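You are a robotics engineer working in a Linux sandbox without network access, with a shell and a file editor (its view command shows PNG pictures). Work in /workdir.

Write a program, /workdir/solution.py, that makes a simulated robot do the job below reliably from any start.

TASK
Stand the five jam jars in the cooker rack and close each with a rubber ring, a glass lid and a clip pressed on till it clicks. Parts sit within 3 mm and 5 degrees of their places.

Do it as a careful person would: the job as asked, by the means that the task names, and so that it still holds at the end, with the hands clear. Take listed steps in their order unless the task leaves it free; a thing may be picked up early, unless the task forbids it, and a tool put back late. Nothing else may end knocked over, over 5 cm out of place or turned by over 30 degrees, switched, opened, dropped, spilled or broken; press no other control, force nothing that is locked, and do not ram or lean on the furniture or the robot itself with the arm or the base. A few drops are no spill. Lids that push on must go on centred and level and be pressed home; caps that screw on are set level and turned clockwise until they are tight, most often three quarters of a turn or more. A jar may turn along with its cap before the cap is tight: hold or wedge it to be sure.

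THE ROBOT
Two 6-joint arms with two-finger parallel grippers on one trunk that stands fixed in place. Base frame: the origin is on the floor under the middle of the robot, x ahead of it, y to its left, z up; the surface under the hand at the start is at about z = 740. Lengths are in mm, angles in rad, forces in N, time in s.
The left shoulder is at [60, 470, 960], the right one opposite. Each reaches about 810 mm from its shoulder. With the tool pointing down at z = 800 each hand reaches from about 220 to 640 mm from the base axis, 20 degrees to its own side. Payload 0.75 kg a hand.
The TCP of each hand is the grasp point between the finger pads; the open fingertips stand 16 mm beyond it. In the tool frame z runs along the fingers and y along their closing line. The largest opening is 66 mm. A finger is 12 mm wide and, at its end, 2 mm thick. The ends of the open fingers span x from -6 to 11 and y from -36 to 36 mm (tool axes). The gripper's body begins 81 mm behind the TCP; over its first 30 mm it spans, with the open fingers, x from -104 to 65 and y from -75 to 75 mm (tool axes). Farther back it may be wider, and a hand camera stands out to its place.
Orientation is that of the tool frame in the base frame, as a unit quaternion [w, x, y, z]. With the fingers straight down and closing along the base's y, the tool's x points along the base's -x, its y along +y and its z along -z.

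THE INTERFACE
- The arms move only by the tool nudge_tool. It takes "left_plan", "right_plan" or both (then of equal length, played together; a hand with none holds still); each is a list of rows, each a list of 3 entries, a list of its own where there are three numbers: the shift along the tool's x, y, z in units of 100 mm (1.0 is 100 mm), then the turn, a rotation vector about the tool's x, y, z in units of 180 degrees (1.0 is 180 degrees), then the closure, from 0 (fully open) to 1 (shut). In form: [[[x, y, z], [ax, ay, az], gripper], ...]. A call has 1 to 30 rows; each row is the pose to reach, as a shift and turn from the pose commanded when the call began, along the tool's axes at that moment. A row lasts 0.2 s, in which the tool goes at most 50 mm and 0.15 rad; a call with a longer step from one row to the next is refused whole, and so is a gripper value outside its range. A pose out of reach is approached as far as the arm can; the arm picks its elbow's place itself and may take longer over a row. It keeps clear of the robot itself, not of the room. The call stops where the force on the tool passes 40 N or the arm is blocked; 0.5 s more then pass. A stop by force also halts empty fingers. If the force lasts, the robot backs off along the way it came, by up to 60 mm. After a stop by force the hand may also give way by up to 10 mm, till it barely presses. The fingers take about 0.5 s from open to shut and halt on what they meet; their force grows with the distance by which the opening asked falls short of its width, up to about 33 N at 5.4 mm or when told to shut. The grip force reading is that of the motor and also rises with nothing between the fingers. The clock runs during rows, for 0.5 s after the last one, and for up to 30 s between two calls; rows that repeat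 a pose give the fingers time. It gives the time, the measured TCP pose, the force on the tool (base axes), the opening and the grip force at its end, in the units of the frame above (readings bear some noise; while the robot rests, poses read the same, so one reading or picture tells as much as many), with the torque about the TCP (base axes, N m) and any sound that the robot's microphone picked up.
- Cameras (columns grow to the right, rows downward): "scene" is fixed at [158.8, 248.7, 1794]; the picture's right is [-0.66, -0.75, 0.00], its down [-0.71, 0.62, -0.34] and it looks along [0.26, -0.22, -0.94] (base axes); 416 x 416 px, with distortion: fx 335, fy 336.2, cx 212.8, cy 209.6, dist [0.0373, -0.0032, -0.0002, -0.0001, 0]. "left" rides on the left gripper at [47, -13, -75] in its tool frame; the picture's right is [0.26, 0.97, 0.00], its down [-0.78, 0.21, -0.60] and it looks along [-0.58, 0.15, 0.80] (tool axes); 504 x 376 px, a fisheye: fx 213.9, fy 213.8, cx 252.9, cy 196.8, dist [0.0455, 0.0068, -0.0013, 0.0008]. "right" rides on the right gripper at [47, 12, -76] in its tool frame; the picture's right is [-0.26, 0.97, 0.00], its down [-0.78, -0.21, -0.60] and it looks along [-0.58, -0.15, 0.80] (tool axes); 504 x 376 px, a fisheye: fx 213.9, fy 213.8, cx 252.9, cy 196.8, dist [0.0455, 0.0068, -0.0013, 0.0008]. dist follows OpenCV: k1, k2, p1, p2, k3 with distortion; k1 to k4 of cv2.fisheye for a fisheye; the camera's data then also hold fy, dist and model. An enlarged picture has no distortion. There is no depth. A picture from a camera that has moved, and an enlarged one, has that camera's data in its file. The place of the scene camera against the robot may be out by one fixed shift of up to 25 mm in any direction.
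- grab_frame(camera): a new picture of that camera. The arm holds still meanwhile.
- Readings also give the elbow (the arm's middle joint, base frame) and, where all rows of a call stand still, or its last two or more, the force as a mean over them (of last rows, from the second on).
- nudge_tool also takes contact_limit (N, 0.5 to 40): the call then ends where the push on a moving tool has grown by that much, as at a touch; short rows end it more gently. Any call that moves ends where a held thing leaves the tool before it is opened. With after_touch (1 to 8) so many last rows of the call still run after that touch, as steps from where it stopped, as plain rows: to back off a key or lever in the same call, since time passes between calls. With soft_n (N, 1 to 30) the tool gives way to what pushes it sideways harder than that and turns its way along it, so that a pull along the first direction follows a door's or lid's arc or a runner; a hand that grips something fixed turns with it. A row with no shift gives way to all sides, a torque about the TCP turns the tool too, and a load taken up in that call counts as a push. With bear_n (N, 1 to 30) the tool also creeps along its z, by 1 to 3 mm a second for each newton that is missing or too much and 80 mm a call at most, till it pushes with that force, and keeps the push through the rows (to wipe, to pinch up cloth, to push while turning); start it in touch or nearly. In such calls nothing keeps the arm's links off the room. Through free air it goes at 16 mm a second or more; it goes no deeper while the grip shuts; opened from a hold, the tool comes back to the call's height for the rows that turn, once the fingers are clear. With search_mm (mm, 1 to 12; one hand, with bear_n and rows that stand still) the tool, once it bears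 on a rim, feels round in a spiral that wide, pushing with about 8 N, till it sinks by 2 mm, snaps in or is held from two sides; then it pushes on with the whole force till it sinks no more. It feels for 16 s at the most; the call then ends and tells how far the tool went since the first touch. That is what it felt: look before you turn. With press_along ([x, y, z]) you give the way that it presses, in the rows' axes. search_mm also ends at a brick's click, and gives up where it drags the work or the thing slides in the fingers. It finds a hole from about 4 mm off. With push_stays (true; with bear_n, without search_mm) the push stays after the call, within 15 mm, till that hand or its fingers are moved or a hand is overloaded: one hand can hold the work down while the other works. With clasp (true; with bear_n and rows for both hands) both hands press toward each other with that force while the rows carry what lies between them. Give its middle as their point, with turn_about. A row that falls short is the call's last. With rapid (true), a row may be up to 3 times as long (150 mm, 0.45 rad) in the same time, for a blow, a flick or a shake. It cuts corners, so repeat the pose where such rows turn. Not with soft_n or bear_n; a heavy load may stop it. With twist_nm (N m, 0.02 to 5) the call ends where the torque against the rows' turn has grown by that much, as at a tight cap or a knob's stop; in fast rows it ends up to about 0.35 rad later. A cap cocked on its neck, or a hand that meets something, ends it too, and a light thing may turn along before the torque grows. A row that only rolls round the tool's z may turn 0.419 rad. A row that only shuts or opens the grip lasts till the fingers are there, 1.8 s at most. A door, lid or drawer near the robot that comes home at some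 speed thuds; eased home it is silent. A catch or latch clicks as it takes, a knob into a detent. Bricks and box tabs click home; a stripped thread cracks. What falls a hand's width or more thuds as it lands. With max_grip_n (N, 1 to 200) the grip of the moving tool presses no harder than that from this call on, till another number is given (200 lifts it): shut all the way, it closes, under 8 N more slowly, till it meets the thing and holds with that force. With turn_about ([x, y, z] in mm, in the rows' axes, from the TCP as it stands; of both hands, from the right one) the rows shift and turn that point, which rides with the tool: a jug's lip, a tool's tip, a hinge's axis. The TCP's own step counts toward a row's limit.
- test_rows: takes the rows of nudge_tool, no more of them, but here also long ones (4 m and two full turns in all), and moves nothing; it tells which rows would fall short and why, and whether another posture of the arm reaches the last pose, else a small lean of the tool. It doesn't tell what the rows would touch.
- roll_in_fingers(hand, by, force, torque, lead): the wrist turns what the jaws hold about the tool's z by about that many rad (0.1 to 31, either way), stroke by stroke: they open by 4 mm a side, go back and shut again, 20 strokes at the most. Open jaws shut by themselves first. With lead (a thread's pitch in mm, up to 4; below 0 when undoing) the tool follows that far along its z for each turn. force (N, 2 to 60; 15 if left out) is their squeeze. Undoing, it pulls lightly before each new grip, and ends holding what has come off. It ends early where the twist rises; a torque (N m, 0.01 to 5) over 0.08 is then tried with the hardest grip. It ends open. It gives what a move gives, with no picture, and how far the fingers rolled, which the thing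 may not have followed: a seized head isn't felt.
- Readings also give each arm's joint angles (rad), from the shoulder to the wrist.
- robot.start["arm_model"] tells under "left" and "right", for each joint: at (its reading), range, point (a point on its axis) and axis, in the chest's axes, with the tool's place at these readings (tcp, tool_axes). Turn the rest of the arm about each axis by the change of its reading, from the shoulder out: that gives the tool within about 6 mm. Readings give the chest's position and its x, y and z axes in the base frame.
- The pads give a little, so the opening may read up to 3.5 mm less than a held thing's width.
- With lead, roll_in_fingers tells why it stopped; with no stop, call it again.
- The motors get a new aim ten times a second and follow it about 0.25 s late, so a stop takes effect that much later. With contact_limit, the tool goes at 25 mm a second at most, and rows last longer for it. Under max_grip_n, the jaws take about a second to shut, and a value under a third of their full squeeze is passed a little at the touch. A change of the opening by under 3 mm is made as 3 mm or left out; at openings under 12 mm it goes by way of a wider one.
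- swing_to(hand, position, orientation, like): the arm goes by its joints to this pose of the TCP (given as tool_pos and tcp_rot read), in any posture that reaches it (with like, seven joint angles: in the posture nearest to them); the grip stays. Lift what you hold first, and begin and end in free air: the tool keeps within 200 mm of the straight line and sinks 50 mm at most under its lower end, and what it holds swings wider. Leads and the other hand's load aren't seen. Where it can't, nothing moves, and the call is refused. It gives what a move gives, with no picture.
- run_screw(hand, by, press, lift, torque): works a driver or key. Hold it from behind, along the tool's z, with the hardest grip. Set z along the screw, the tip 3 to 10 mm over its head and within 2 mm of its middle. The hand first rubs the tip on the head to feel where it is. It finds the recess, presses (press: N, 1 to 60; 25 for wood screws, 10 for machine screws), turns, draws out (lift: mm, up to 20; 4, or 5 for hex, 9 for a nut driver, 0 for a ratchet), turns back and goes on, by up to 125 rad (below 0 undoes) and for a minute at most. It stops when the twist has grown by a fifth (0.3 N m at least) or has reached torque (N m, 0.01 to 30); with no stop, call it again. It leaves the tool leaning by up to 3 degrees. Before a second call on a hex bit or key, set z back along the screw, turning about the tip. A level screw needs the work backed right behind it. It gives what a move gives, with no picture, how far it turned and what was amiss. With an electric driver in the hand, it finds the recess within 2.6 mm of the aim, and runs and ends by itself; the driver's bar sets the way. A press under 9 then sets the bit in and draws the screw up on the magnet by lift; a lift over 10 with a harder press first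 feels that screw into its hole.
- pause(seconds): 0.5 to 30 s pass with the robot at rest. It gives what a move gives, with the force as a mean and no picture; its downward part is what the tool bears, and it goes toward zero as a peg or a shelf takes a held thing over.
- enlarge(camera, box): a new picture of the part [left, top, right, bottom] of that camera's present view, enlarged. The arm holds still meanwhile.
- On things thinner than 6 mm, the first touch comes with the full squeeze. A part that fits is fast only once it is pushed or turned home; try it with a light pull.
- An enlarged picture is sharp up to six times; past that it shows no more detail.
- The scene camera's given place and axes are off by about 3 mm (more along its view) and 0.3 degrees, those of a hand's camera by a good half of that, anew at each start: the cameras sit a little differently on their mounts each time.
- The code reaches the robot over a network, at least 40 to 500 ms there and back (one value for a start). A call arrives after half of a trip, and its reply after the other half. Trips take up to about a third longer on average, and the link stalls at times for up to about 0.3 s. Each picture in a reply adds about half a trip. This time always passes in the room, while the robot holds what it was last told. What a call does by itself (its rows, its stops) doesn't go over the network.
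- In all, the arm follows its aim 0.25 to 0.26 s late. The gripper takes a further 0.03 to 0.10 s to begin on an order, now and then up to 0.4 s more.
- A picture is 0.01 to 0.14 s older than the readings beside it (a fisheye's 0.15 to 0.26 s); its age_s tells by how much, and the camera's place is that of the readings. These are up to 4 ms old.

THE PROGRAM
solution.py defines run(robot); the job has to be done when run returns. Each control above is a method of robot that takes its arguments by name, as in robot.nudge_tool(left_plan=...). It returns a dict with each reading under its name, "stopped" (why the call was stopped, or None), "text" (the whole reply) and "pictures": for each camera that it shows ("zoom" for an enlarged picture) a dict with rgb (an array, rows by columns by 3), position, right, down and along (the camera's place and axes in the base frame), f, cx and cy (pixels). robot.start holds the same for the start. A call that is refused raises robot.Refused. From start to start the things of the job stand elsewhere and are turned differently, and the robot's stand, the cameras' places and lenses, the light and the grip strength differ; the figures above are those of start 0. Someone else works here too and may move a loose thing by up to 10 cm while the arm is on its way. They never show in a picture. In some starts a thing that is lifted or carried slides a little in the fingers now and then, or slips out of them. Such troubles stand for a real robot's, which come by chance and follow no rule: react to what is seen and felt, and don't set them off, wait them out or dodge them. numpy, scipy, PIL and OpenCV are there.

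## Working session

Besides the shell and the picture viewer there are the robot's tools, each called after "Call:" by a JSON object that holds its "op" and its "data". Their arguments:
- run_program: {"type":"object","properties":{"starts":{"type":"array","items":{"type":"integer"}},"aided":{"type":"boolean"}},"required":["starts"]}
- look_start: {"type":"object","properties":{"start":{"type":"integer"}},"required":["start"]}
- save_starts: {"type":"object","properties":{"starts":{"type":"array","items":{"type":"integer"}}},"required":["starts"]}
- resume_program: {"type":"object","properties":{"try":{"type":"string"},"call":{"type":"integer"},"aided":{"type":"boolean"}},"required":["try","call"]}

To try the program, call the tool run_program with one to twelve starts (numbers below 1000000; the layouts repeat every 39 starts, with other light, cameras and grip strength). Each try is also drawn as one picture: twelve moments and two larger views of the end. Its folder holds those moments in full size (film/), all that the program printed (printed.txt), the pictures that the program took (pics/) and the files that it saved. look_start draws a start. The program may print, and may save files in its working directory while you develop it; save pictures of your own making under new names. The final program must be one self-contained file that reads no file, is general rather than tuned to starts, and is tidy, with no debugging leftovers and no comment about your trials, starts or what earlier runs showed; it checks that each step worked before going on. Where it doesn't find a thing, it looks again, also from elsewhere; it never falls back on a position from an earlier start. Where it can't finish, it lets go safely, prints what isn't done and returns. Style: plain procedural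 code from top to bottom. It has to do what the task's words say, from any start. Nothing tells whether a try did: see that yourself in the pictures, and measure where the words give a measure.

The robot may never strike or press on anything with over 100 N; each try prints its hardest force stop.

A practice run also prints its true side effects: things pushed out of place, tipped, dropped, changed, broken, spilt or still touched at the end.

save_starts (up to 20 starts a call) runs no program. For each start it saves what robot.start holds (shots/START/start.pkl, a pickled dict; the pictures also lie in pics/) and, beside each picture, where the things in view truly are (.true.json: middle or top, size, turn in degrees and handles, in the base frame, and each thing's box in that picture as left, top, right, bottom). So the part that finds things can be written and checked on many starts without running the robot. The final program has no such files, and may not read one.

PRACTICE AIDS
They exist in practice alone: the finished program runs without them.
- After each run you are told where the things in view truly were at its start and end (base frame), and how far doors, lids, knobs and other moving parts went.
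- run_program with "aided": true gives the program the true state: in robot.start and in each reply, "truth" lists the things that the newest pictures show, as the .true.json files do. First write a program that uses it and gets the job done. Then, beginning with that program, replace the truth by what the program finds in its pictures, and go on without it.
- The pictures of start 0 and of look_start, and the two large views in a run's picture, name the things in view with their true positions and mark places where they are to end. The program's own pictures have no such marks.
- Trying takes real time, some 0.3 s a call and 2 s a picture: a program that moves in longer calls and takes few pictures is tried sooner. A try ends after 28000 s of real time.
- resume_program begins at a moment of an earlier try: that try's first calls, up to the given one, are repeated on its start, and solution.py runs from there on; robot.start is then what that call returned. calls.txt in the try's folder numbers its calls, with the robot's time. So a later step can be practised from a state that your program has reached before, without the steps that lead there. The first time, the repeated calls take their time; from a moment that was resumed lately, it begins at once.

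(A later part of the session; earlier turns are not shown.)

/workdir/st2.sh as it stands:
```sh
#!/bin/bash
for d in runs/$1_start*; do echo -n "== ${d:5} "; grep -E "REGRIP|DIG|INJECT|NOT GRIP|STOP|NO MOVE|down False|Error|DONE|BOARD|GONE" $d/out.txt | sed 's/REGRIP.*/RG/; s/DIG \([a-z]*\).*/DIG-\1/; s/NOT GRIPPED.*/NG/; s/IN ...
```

Call:
{"op": "run_program", "data": {"starts": [276,278,281,284,285,286,288,289,290,291], "aided": true}}

```text
start 276: the program ran to its end; ended at 2267 s after 1703 calls; force stops 0; side effects: none; picture: runs/045_start276/film.png
truly, at the start (base frame, mm): cooker rack middle [556.0, 98.0, 761.0], turned -106.0 degrees; jam jar middle [786.0, 409.0, 773.0], turned -129.0 degrees; rubber ring middle [643.0, -162.0, 761.0], turned -70.0 degrees; glass lid middle [463.0, -112.0, 745.0], turned -94.0 degrees; jam jar middle [626.0, 313.0, 773.0], turned -119.0 degrees; rubber ring middle [644.0, -244.0, 761.0], turned -125.0 degrees; glass lid middle [445.0, -210.0, 745.0], turned -86.0 degrees; jam jar middle [518.0, 352.0, 773.0], turned -72.0 degrees; rubber ring middle [644.0, -333.0, 761.0], turned -85.0 degrees; glass lid middle [381.0, -349.0, 745.0], turned -156.0 degrees; jam jar middle [655.0, 420.0, 773.0], turned 164.0 degrees; rubber ring middle [565.0, -207.0, 761.0], turned -50.0 degrees; glass lid middle [361.0, 1.0, 745.0], turned -152.0 degrees; jam jar middle [325.0, 260.0, 773.0], turned 141.0 degrees; rubber ring middle [565.0, -289.0, 761.0], turned -105.0 degrees; glass lid middle [364.0, -161.0, 745.0], turned 100.0 degrees
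truly, at the end (base frame, mm): cooker rack middle [556.0, 98.0, 761.0], turned -106.0 degrees; jam jar middle [511.0, 158.0, 781.0], turned -173.0 degrees; rubber ring middle [601.0, 159.0, 809.0], turned -103.0 degrees; glass lid middle [463.0, -112.0, 745.0], turned -94.0 degrees; jam jar middle [561.0, 20.0, 781.0], turned -163.0 degrees; rubber ring middle [508.0, 161.0, 809.0], turned -132.0 degrees; glass lid middle [445.0, -210.0, 745.0], turned -86.0 degrees; jam jar middle [629.0, 77.0, 781.0], turned 168.0 degrees; rubber ring middle [625.0, 80.0, 809.0], turned -119.0 degrees; glass lid middle [381.0, -349.0, 745.0], turned -156.0 degrees; jam jar middle [599.0, 160.0, 781.0], turned 119.0 degrees; rubber ring middle [566.0, -203.0, 761.0], turned -50.0 degrees; glass lid middle [361.0, 1.0, 745.0], turned -152.0 degrees; jam jar middle [486.0, 74.0, 781.0], turned 60.0 degrees; rubber ring middle [575.0, -203.0, 765.0], turned -101.0 degrees; glass lid middle [364.0, -161.0, 745.0], turned 100.0 degrees

start 278: the program ran to its end; ended at 2283 s after 1487 calls; force stops 0; side effects: none; picture: runs/045_start278/film.png
truly, at the start (base frame, mm): cooker rack middle [492.0, -68.0, 761.0], turned -94.0 degrees; jam jar middle [526.0, 172.0, 773.0], turned 116.0 degrees; rubber ring middle [594.0, -294.0, 761.0], turned -70.0 degrees; glass lid middle [428.0, -264.0, 745.0], turned -90.0 degrees; jam jar middle [698.0, 369.0, 773.0], turned -19.0 degrees; rubber ring middle [594.0, -377.0, 761.0], turned -125.0 degrees; glass lid middle [306.0, -128.0, 745.0], turned 84.0 degrees; jam jar middle [689.0, 156.0, 773.0], turned 17.0 degrees; rubber ring middle [593.0, -465.0, 761.0], turned -85.0 degrees; glass lid middle [412.0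, -454.0, 745.0], turned 58.0 degrees; jam jar middle [386.0, 336.0, 773.0], turned 22.0 degrees; rubber ring middle [515.0, -338.0, 761.0], turned -50.0 degrees; glass lid middle [323.0, -273.0, 745.0], turned -101.0 degrees; jam jar middle [560.0, 296.0, 773.0], turned 77.0 degrees; rubber ring middle [514.0, -421.0, 761.0], turned -105.0 degrees; glass lid middle [407.0, -363.0, 745.0], turned -74.0 degrees
truly, at the end (base frame, mm): cooker rack middle [508.0, -58.0, 761.0], turned -90.0 degrees; jam jar middle [448.0, -101.0, 781.0], turned 75.0 degrees; rubber ring middle [448.0, -104.0, 809.0], turned -179.0 degrees; glass lid middle [428.0, -264.0, 745.0], turned -90.0 degrees; jam jar middle [448.0, -15.0, 781.0], turned -47.0 degrees; rubber ring middle [581.0, -56.0, 809.0], turned -74.0 degrees; glass lid middle [306.0, -128.0, 745.0], turned 84.0 degrees; jam jar middle [533.0, -129.0, 781.0], turned 82.0 degrees; rubber ring middle [531.0, -132.0, 809.0], turned -30.0 degrees; glass lid middle [412.0, -454.0, 745.0], turned 58.0 degrees; jam jar middle [533.0, 15.0, 781.0], turned 114.0 degrees; rubber ring middle [531.0, 12.0, 809.0], turned -31.0 degrees; glass lid middle [323.0, -273.0, 745.0], turned -101.0 degrees; jam jar middle [585.0, -56.0, 781.0], turned -17.0 degrees; rubber ring middle [444.0, -15.0, 809.0], turned -88.0 degrees; glass lid middle [407.0, -363.0, 745.0], turned -74.0 degrees

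start 281: the program ran to its end; ended at 875 s after 599 calls; force stops 0; side effects: none; picture: runs/045_start281/film.png
truly, at the start (base frame, mm): cooker rack middle [543.0, -19.0, 761.0], turned -96.0 degrees; jam jar middle [770.0, 285.0, 773.0], turned -126.0 degrees; rubber ring middle [647.0, -231.0, 761.0], turned -71.0 degrees; glass lid middle [352.0, -22.0, 745.0], turned 11.0 degrees; jam jar middle [534.0, 172.0, 773.0], turned -47.0 degrees; rubber ring middle [647.0, -313.0, 761.0], turned -126.0 degrees; glass lid middle [473.0, -234.0, 745.0], turned 111.0 degrees; jam jar middle [669.0, 210.0, 773.0], turned -92.0 degrees; rubber ring middle [646.0, -402.0, 761.0], turned -86.0 degrees; glass lid middle [465.0, -358.0, 745.0], turned -89.0 degrees; jam jar middle [637.0, 312.0, 773.0], turned 171.0 degrees; rubber ring middle [569.0, -274.0, 761.0], turned -51.0 degrees; glass lid middle [372.0, -283.0, 745.0], turned -41.0 degrees; jam jar middle [313.0, 66.0, 773.0], turned -53.0 degrees; rubber ring middle [567.0, -357.0, 761.0], turned -106.0 degrees; glass lid middle [374.0, -421.0, 745.0], turned -130.0 degrees
truly, at the end (base frame, mm): cooker rack middle [543.0, -19.0, 761.0], turned -96.0 degrees; jam jar middle [487.0, 30.0, 781.0], turned -127.0 degrees; rubber ring middle [572.0, 46.0, 809.0], turned -44.0 degrees; glass lid middle [352.0, -22.0, 745.0], turned 11.0 degrees; jam jar middle [575.0, 49.0, 781.0], turned -17.0 degrees; rubber ring middle [477.0, -59.0, 809.0], turned -74.0 degrees; glass lid middle [473.0, -234.0, 745.0], turned 111.0 degrees; jam jar middle [480.0, -58.0, 781.0], turned -125.0 degrees; rubber ring middle [616.0, -30.0, 809.0], turned -73.0 degrees; glass lid middle [465.0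, -358.0, 745.0], turned -89.0 degrees; jam jar middle [620.0, -29.0, 781.0], turned -160.0 degrees; rubber ring middle [484.0, 29.0, 809.0], turned -75.0 degrees; glass lid middle [372.0, -283.0, 745.0], turned -41.0 degrees; jam jar middle [561.0, -93.0, 781.0], turned -97.0 degrees; rubber ring middle [566.0, -93.0, 809.0], turned -101.0 degrees; glass lid middle [374.0, -421.0, 745.0], turned -130.0 degrees

start 284: the program ran to its end; ended at 1367 s after 804 calls; force stops 0; side effects: none; picture: runs/045_start284/film.png
truly, at the start (base frame, mm): cooker rack middle [540.0, -2.0, 761.0], turned -88.0 degrees; jam jar middle [583.0, 411.0, 773.0], turned 17.0 degrees; rubber ring middle [615.0, -186.0, 761.0], turned -69.0 degrees; glass lid middle [353.0, -9.0, 745.0], turned 65.0 degrees; jam jar middle [582.0, 309.0, 773.0], turned -19.0 degrees; rubber ring middle [617.0, -268.0, 761.0], turned -124.0 degrees; glass lid middle [433.0, -176.0, 745.0], turned -94.0 degrees; jam jar middle [622.0, 192.0, 773.0], turned 131.0 degrees; rubber ring middle [617.0, -357.0, 761.0], turned -84.0 degrees; glass lid middle [338.0, -227.0, 745.0], turned -62.0 degrees; jam jar middle [482.0, 429.0, 773.0], turned -25.0 degrees; rubber ring middle [537.0, -231.0, 761.0], turned -49.0 degrees; glass lid middle [374.0, -361.0, 745.0], turned -59.0 degrees; jam jar middle [417.0, 264.0, 773.0], turned 117.0 degrees; rubber ring middle [538.0, -314.0, 761.0], turned -104.0 degrees; glass lid middle [288.0, -104.0, 745.0], turned 77.0 degrees
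truly, at the end (base frame, mm): cooker rack middle [545.0, -1.0, 761.0], turned -87.0 degrees; jam jar middle [573.0, -70.0, 781.0], turned -31.0 degrees; rubber ring middle [479.0, 38.0, 809.0], turned -63.0 degrees; glass lid middle [353.0, -9.0, 745.0], turned 65.0 degrees; jam jar middle [564.0, 72.0, 781.0], turned -34.0 degrees; rubber ring middle [487.0, -54.0, 809.0], turned -19.0 degrees; glass lid middle [433.0, -176.0, 745.0], turned -94.0 degrees; jam jar middle [488.0, -50.0, 781.0], turned 119.0 degrees; rubber ring middle [574.0, -74.0, 809.0], turned -3.0 degrees; glass lid middle [338.0, -227.0, 745.0], turned -62.0 degrees; jam jar middle [482.0, 40.0, 781.0], turned -99.0 degrees; rubber ring middle [618.0, 4.0, 809.0], turned -107.0 degrees; glass lid middle [374.0, -361.0, 745.0], turned -59.0 degrees; jam jar middle [621.0, 3.0, 781.0], turned -43.0 degrees; rubber ring middle [564.0, 67.0, 809.0], turned -17.0 degrees; glass lid middle [288.0, -104.0, 745.0], turned 77.0 degrees

start 285: the program ran to its end; ended at 1806 s after 1175 calls; force stops 0; side effects: none; picture: runs/045_start285/film.png
truly, at the start (base frame, mm): cooker rack middle [541.0, 15.0, 761.0], turned -91.0 degrees; jam jar middle [764.0, 299.0, 773.0], turned -91.0 degrees; rubber ring middle [648.0, -197.0, 761.0], turned -66.0 degrees; glass lid middle [370.0, -82.0, 745.0], turned -116.0 degrees; jam jar middle [674.0, 291.0, 773.0], turned 18.0 degrees; rubber ring middle [654.0, -279.0, 761.0], turned -121.0 degrees; glass lid middle [475.0, -245.0, 745.0], turned -95.0 degrees; jam jar middle [366.0, 97.0, 773.0], turned 150.0 degrees; rubber ring middle [659.0, -367.0, 761.0], turned -81.0 degrees; glass lid middle [467.0, -331.0, 745.0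], turned 4.0 degrees; jam jar middle [565.0, 344.0, 773.0], turned -41.0 degrees; rubber ring middle [573.0, -246.0, 761.0], turned -46.0 degrees; glass lid middle [385.0, -197.0, 745.0], turned -4.0 degrees; jam jar middle [425.0, 390.0, 773.0], turned -155.0 degrees; rubber ring middle [577.0, -328.0, 761.0], turned -101.0 degrees; glass lid middle [368.0, -306.0, 745.0], turned -23.0 degrees
truly, at the end (base frame, mm): cooker rack middle [541.0, 15.0, 761.0], turned -91.0 degrees; jam jar middle [482.0, 60.0, 781.0], turned -99.0 degrees; rubber ring middle [654.0, -171.0, 747.0], turned -46.0 degrees; glass lid middle [370.0, -82.0, 745.0], turned -116.0 degrees; jam jar middle [480.0, -28.0, 781.0], turned -44.0 degrees; rubber ring middle [613.0, 9.0, 809.0], turned -58.0 degrees; glass lid middle [475.0, -245.0, 745.0], turned -95.0 degrees; jam jar middle [564.0, -55.0, 781.0], turned 118.0 degrees; rubber ring middle [480.0, 58.0, 809.0], turned -57.0 degrees; glass lid middle [467.0, -331.0, 745.0], turned 4.0 degrees; jam jar middle [566.0, 84.0, 781.0], turned -64.0 degrees; rubber ring middle [568.0, 85.0, 813.0], turned 152.0 degrees; glass lid middle [385.0, -197.0, 745.0], turned -4.0 degrees; jam jar middle [617.0, 12.0, 781.0], turned 73.0 degrees; rubber ring middle [562.0, -60.0, 809.0], turned 168.0 degrees; glass lid middle [368.0, -306.0, 745.0], turned -23.0 degrees

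start 286: the program ran to its end; ended at 967 s after 683 calls; force stops 0; side effects: none; picture: runs/045_start286/film.png
truly, at the start (base frame, mm): cooker rack middle [482.0, -7.0, 761.0], turned -96.0 degrees; jam jar middle [705.0, 312.0, 773.0], turned 156.0 degrees; rubber ring middle [599.0, -239.0, 761.0], turned -67.0 degrees; glass lid middle [304.0, -138.0, 745.0], turned 165.0 degrees; jam jar middle [285.0, 318.0, 773.0], turned 20.0 degrees; rubber ring middle [603.0, -321.0, 761.0], turned -122.0 degrees; glass lid middle [411.0, -245.0, 745.0], turned -52.0 degrees; jam jar middle [613.0, 405.0, 773.0], turned -18.0 degrees; rubber ring middle [606.0, -410.0, 761.0], turned -82.0 degrees; glass lid middle [407.0, -384.0, 745.0], turned 54.0 degrees; jam jar middle [376.0, 310.0, 773.0], turned 19.0 degrees; rubber ring middle [522.0, -287.0, 761.0], turned -47.0 degrees; glass lid middle [308.0, 69.0, 745.0], turned 90.0 degrees; jam jar middle [529.0, 194.0, 773.0], turned -83.0 degrees; rubber ring middle [526.0, -369.0, 761.0], turned -102.0 degrees; glass lid middle [308.0, -268.0, 745.0], turned 86.0 degrees
truly, at the end (base frame, mm): cooker rack middle [486.0, -8.0, 761.0], turned -96.0 degrees; jam jar middle [560.0, -16.0, 781.0], turned 126.0 degrees; rubber ring middle [556.0, -18.0, 809.0], turned -62.0 degrees; glass lid middle [304.0, -138.0, 745.0], turned 165.0 degrees; jam jar middle [431.0, 42.0, 781.0], turned 122.0 degrees; rubber ring middle [515.0, 57.0, 809.0], turned -30.0 degrees; glass lid middle [411.0, -245.0, 745.0], turned -52.0 degrees; jam jar middle [419.0, -47.0, 781.0], turned -64.0 degrees; rubber ring middle [499.0, -86.0, 809.0], turned 163.0 degrees; glass lid middle [407.0, -384.0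, 745.0], turned 54.0 degrees; jam jar middle [500.0, -82.0, 781.0], turned 93.0 degrees; rubber ring middle [428.0, 40.0, 809.0], turned -74.0 degrees; glass lid middle [308.0, 69.0, 745.0], turned 90.0 degrees; jam jar middle [517.0, 61.0, 781.0], turned -88.0 degrees; rubber ring middle [414.0, -48.0, 809.0], turned -65.0 degrees; glass lid middle [308.0, -268.0, 745.0], turned 86.0 degrees

start 288: the program ran to its end; ended at 790 s after 564 calls; force stops 0; side effects: none; picture: runs/045_start288/film.png
truly, at the start (base frame, mm): cooker rack middle [470.0, -30.0, 761.0], turned -90.0 degrees; jam jar middle [586.0, 171.0, 773.0], turned 154.0 degrees; rubber ring middle [583.0, -250.0, 761.0], turned -73.0 degrees; glass lid middle [372.0, -223.0, 745.0], turned -156.0 degrees; jam jar middle [385.0, 440.0, 773.0], turned -127.0 degrees; rubber ring middle [579.0, -332.0, 761.0], turned -128.0 degrees; glass lid middle [728.0, -349.0, 745.0], turned -31.0 degrees; jam jar middle [298.0, -15.0, 773.0], turned 51.0 degrees; rubber ring middle [574.0, -420.0, 761.0], turned -88.0 degrees; glass lid middle [301.0, -107.0, 745.0], turned 167.0 degrees; jam jar middle [374.0, 304.0, 773.0], turned 37.0 degrees; rubber ring middle [502.0, -290.0, 761.0], turned -53.0 degrees; glass lid middle [369.0, -451.0, 745.0], turned 112.0 degrees; jam jar middle [639.0, 300.0, 773.0], turned -110.0 degrees; rubber ring middle [497.0, -372.0, 761.0], turned -108.0 degrees; glass lid middle [391.0, -325.0, 745.0], turned 144.0 degrees
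truly, at the end (base frame, mm): cooker rack middle [470.0, -30.0, 761.0], turned -90.0 degrees; jam jar middle [408.0, -76.0, 781.0], turned 154.0 degrees; rubber ring middle [407.0, -80.0, 809.0], turned 170.0 degrees; glass lid middle [372.0, -223.0, 745.0], turned -156.0 degrees; jam jar middle [410.0, 13.0, 781.0], turned -66.0 degrees; rubber ring middle [493.0, 39.0, 809.0], turned -36.0 degrees; glass lid middle [728.0, -349.0, 745.0], turned -31.0 degrees; jam jar middle [495.0, -100.0, 781.0], turned -25.0 degrees; rubber ring middle [543.0, -33.0, 809.0], turned -82.0 degrees; glass lid middle [301.0, -107.0, 745.0], turned 167.0 degrees; jam jar middle [495.0, 42.0, 781.0], turned 97.0 degrees; rubber ring middle [405.0, 13.0, 809.0], turned -81.0 degrees; glass lid middle [369.0, -451.0, 745.0], turned 112.0 degrees; jam jar middle [547.0, -32.0, 781.0], turned -96.0 degrees; rubber ring middle [495.0, -104.0, 809.0], turned -6.0 degrees; glass lid middle [391.0, -325.0, 745.0], turned 144.0 degrees

start 289: the program ran to its end; ended at 1169 s after 690 calls; force stops 0; side effects: none; picture: runs/045_start289/film.png
truly, at the start (base frame, mm): cooker rack middle [487.0, -36.0, 761.0], turned 94.0 degrees; jam jar middle [476.0, 441.0, 773.0], turned 173.0 degrees; rubber ring middle [594.0, -249.0, 761.0], turned -66.0 degrees; glass lid middle [261.0, -120.0, 745.0], turned 130.0 degrees; jam jar middle [704.0, 286.0, 773.0], turned -165.0 degrees; rubber ring middle [600.0, -331.0, 761.0], turned -121.0 degrees; glass lid middle [428.0, -300.0, 745.0], turned -90.0 degrees; jam jar middle [580.0, 359.0, 773.0], turned -20.0 degrees; rubber ring middle [605.0, -419.0, 761.0], turned -81.0 degrees; glass lid middle [329.0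, -339.0, 745.0], turned -98.0 degrees; jam jar middle [497.0, 226.0, 773.0], turned 43.0 degrees; rubber ring middle [519.0, -298.0, 761.0], turned -46.0 degrees; glass lid middle [313.0, -220.0, 745.0], turned -64.0 degrees; jam jar middle [605.0, 223.0, 773.0], turned -46.0 degrees; rubber ring middle [523.0, -380.0, 761.0], turned -101.0 degrees; glass lid middle [302.0, -444.0, 745.0], turned 178.0 degrees
truly, at the end (base frame, mm): cooker rack middle [488.0, -36.0, 761.0], turned 94.0 degrees; jam jar middle [554.0, -77.0, 781.0], turned 127.0 degrees; rubber ring middle [543.0, 9.0, 809.0], turned -58.0 degrees; glass lid middle [261.0, -120.0, 745.0], turned 130.0 degrees; jam jar middle [459.0, 34.0, 781.0], turned 135.0 degrees; rubber ring middle [554.0, -81.0, 809.0], turned -178.0 degrees; glass lid middle [428.0, -300.0, 745.0], turned -90.0 degrees; jam jar middle [472.0, -110.0, 781.0], turned 26.0 degrees; rubber ring middle [455.0, 32.0, 809.0], turned -44.0 degrees; glass lid middle [329.0, -339.0, 745.0], turned -98.0 degrees; jam jar middle [414.0, -40.0, 781.0], turned 29.0 degrees; rubber ring middle [472.0, -113.0, 809.0], turned -13.0 degrees; glass lid middle [313.0, -220.0, 745.0], turned -64.0 degrees; jam jar middle [547.0, 12.0, 781.0], turned -90.0 degrees; rubber ring middle [410.0, -40.0, 809.0], turned -73.0 degrees; glass lid middle [302.0, -444.0, 745.0], turned 178.0 degrees

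start 290: the program ran to its end; ended at 999 s after 561 calls; force stops 0; side effects: none; picture: runs/045_start290/film.png
truly, at the start (base frame, mm): cooker rack middle [445.0, -93.0, 761.0], turned -94.0 degrees; jam jar middle [410.0, 311.0, 773.0], turned -129.0 degrees; rubber ring middle [534.0, -315.0, 761.0], turned -72.0 degrees; glass lid middle [257.0, -259.0, 745.0], turned 104.0 degrees; jam jar middle [619.0, 230.0, 773.0], turned 23.0 degrees; rubber ring middle [532.0, -398.0, 761.0], turned -127.0 degrees; glass lid middle [250.0, -150.0, 745.0], turned -84.0 degrees; jam jar middle [305.0, 282.0, 773.0], turned 68.0 degrees; rubber ring middle [527.0, -486.0, 761.0], turned -87.0 degrees; glass lid middle [346.0, -389.0, 745.0], turned -3.0 degrees; jam jar middle [500.0, 428.0, 773.0], turned -155.0 degrees; rubber ring middle [454.0, -357.0, 761.0], turned -52.0 degrees; glass lid middle [247.0, -355.0, 745.0], turned -16.0 degrees; jam jar middle [424.0, 141.0, 773.0], turned -120.0 degrees; rubber ring middle [450.0, -439.0, 761.0], turned -107.0 degrees; glass lid middle [294.0, -473.0, 745.0], turned -142.0 degrees
truly, at the end (base frame, mm): cooker rack middle [445.0, -93.0, 761.0], turned -94.0 degrees; jam jar middle [475.0, -24.0, 781.0], turned -42.0 degrees; rubber ring middle [466.0, -168.0, 809.0], turned -1.0 degrees; glass lid middle [246.0, -231.0, 745.0], turned 103.0 degrees; jam jar middle [381.0, -134.0, 781.0], turned -7.0 degrees; rubber ring middle [385.0, -135.0, 809.0], turned -95.0 degrees; glass lid middle [250.0, -150.0, 745.0], turned -84.0 degrees; jam jar middle [388.0, -47.0, 781.0], turned 173.0 degrees; rubber ring middle [473.0, -27.0, 809.0], turned -18.0 degrees; glass lid middle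 [346.0, -389.0, 745.0], turned -3.0 degrees; jam jar middle [521.0, -99.0, 781.0], turned 160.0 degrees; rubber ring middle [522.0, -102.0, 809.0], turned 11.0 degrees; glass lid middle [247.0, -355.0, 745.0], turned -16.0 degrees; jam jar middle [465.0, -165.0, 781.0], turned -76.0 degrees; rubber ring middle [385.0, -46.0, 809.0], turned 72.0 degrees; glass lid middle [294.0, -473.0, 745.0], turned -142.0 degrees

start 291: the program ran to its end; ended at 1561 s after 1074 calls; force stops 0; side effects: jam jar on the floor; picture: runs/045_start291/film.png
truly, at the start (base frame, mm): cooker rack middle [495.0, 8.0, 761.0], turned -85.0 degrees; jam jar middle [661.0, 467.0, 773.0], turned -18.0 degrees; rubber ring middle [589.0, -180.0, 761.0], turned -70.0 degrees; glass lid middle [299.0, -141.0, 745.0], turned -45.0 degrees; jam jar middle [610.0, 215.0, 773.0], turned -80.0 degrees; rubber ring middle [590.0, -263.0, 761.0], turned -125.0 degrees; glass lid middle [417.0, -209.0, 745.0], turned -156.0 degrees; jam jar middle [353.0, 243.0, 773.0], turned 123.0 degrees; rubber ring middle [589.0, -351.0, 761.0], turned -85.0 degrees; glass lid middle [712.0, -254.0, 745.0], turned 11.0 degrees; jam jar middle [314.0, 122.0, 773.0], turned -65.0 degrees; rubber ring middle [511.0, -225.0, 761.0], turned -50.0 degrees; glass lid middle [378.0, -356.0, 745.0], turned 29.0 degrees; jam jar middle [484.0, 244.0, 773.0], turned 79.0 degrees; rubber ring middle [510.0, -307.0, 761.0], turned -105.0 degrees; glass lid middle [312.0, -233.0, 745.0], turned -28.0 degrees
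truly, at the end (base frame, mm): cooker rack middle [495.0, 8.0, 761.0], turned -84.0 degrees; jam jar middle [572.0, 15.0, 781.0], turned -93.0 degrees; rubber ring middle [528.0, -208.0, 760.0], turned 17.0 degrees; glass lid middle [299.0, -141.0, 745.0], turned -45.0 degrees; jam jar middle [441.0, -44.0, 781.0], turned -112.0 degrees; rubber ring middle [438.0, -44.0, 809.0], turned -77.0 degrees; glass lid middle [417.0, -209.0, 745.0], turned -156.0 degrees; jam jar middle [526.0, -63.0, 781.0], turned 0.0 degrees; rubber ring middle [570.0, 11.0, 809.0], turned -30.0 degrees; glass lid middle [712.0, -254.0, 745.0], turned 11.0 degrees; jam jar middle [20.0, 478.0, 26.0], turned 33.0 degrees; rubber ring middle [524.0, -67.0, 809.0], turned -17.0 degrees; glass lid middle [378.0, -356.0, 745.0], turned 29.0 degrees; jam jar middle [514.0, 83.0, 781.0], turned 34.0 degrees; rubber ring middle [512.0, 81.0, 809.0], turned -47.0 degrees; glass lid middle [312.0, -233.0, 745.0], turned -28.0 degrees
```

```bash
cd /workdir; ./st2.sh 045; python3 t76.py 045; grep -h -A1 REGRIP runs/045*/out.txt | cut -c1-110
```

```text
== 045_start276 288:I 634:I 921:DIG-ring 1327:RG 1330:RG 1423:RG 1426:RG     if NCALL[0]>CAP[0]: raise RuntimeError('cap') RuntimeError: cap 1701:DONE [2, 2, 2, 1, 1] 

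== 045_start278 256:SLIP 309:SLIP 418:I 443:DIG-ring 480:DIG-ring 502:DIG-ring 525:DIG-ring 550:DIG-ring 568:SLIP 635:DF 645:DF 656:DF 692:DF 703:DF 715:DF 752:DF 762:DF 772:DF 809:DF 819:DF 830:DF 858:SLIP 888:DF 900:DF 911:DF 939:SLIP 969:DF 979:DF 989:DF 1072:SLIP 1165:SLIP 1223:I 1484:DONE [2, 2, 2, 2, 2] 

== 045_start281 293:I 326:I 599:DONE [2, 2, 2, 2, 2] 

== 045_start284 387:I 424:I 455:NG 494:NG 570:DIG-ring 804:DONE [2, 2, 2, 2, 2] 

== 045_start285 291:I 325:NG 355:DF 387:I 423:I 488:SLIP 562:DIG-ring 589:DIG-ring 630:SLIP 648:NG 698:SLIP 786:NG 815:NG 833:BOARD MOVED 1031:NG 1049:NM-ring 1074:NM-ring 1099:NM-ring 1111:NM-ring 1123:NM-ring 1148:NM-ring 1175:DONE [2, 1, 2, 1, 2] 

== 045_start286 351:I 374:DIG-ring 418:I 483:I 575:NG 635:SLIP 683:DONE [2, 2, 2, 2, 2] 

== 045_start288 289:I 316:I 348:I 496:NG 564:DONE [2, 2, 2, 2, 2] 

== 045_start289 306:DF 336:I 355:DIG-ring 447:I 477:I 525:DF 538:DF 690:DONE [2, 2, 2, 2, 2] 

== 045_start290 289:I 348:I 378:I 560:DONE [2, 2, 2, 2, 2] 

== 045_start291 152:SLIP 507:NM-jar 785:I 816:I 877:I 909:RG 912:RG 915:NG 1028:NM-jar 1049:NM-jar 1074:DONE [2, 2, 0, 2, 2] 

('low', 17, 'relay', 8) {'ok': 1}
('low', 17, 'relay', 20) {'ok': 4, 'NG': 1}
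('low', 17, 'relay', 32) {'ok': 1, 'slip': 1, 'NG': 1}
('low', 32, 'seat', 0) {'unseated': 1}
('low', 32, 'seat', 20) {'replan': 1}
('mid', 17, 'relay', 20) {'replan': 1, 'slip': 1, 'ok': 1}
('mid', 17, 'relay', 32) {'ok': 1}
('mid', 17, 'relay', 43) {'ok': 3, 'NG': 1}
('mid', 32, 'seat', 8) {'unseated': 1, 'ok': 9}
('mid', 32, 'seat', 20) {'ok': 12, 'unseated': 1, 'replan': 2}
('mid', 32, 'seat', 32) {'ok': 6, 'replan': 4, 'unseated': 1}
('mid', 32, 'seat', 43) {'ok': 2, 'NG': 1}
('neck', 17, 'relay', 8) {'ok': 1}
('neck', 32, 'seat', 20) {'ok': 3}
('neck', 32, 'seat', 32) {'ok': 1}
('onjar', 17, 'relay', 32) {'ok': 1}
('onjar', 32, 'seat', 20) {'ok': 4}
('onjar', 32, 'seat', 32) {'ok': 2, 'NG': 1}
('onjar', 32, 'seat', 43) {'NG': 2, 'ok': 2, 'slip': 1}
('table', 17, 'relay', 20) {'replan': 1, 'slip': 1}
('table', 32, 'seat', 0) {'ok': 11, 'unseated': 1, 'NG': 2}
('table', 32, 'seat', 20) {'ok': 2}
('table', 32, 'seat', 32) {'replan': 2, 'ok': 2}
[1327] REGRIP 11.0 [-1.3 -0.4 -2.2]
[1330] REGRIP 10.7 [-0.8  0.1 -3.6]
[1333] grip ring 10.7 miss [ 0.7 -0.7 -3.5] F [-2.8 -1.2  4.1] 13.13
--
[1423] REGRIP 10.6 [-3.1 -1.5 -3.2]
[1426] REGRIP 10.9 [-3.  -1.3 -3.9]
[1429] grip ring 10.8 miss [-2.7 -1.9 -4.2] F [-3.9  5.3  0.7] 11.56
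--
[909] REGRIP 11.0 [-0.2 -0.5  0.2]
[912] REGRIP 11.0 [ 0.8 -2.7  1.6]
[915] grip ring 0.0 miss [ 2.3 -6.7  1.9] F [-3.4  6.2  1. ] 14.38
```

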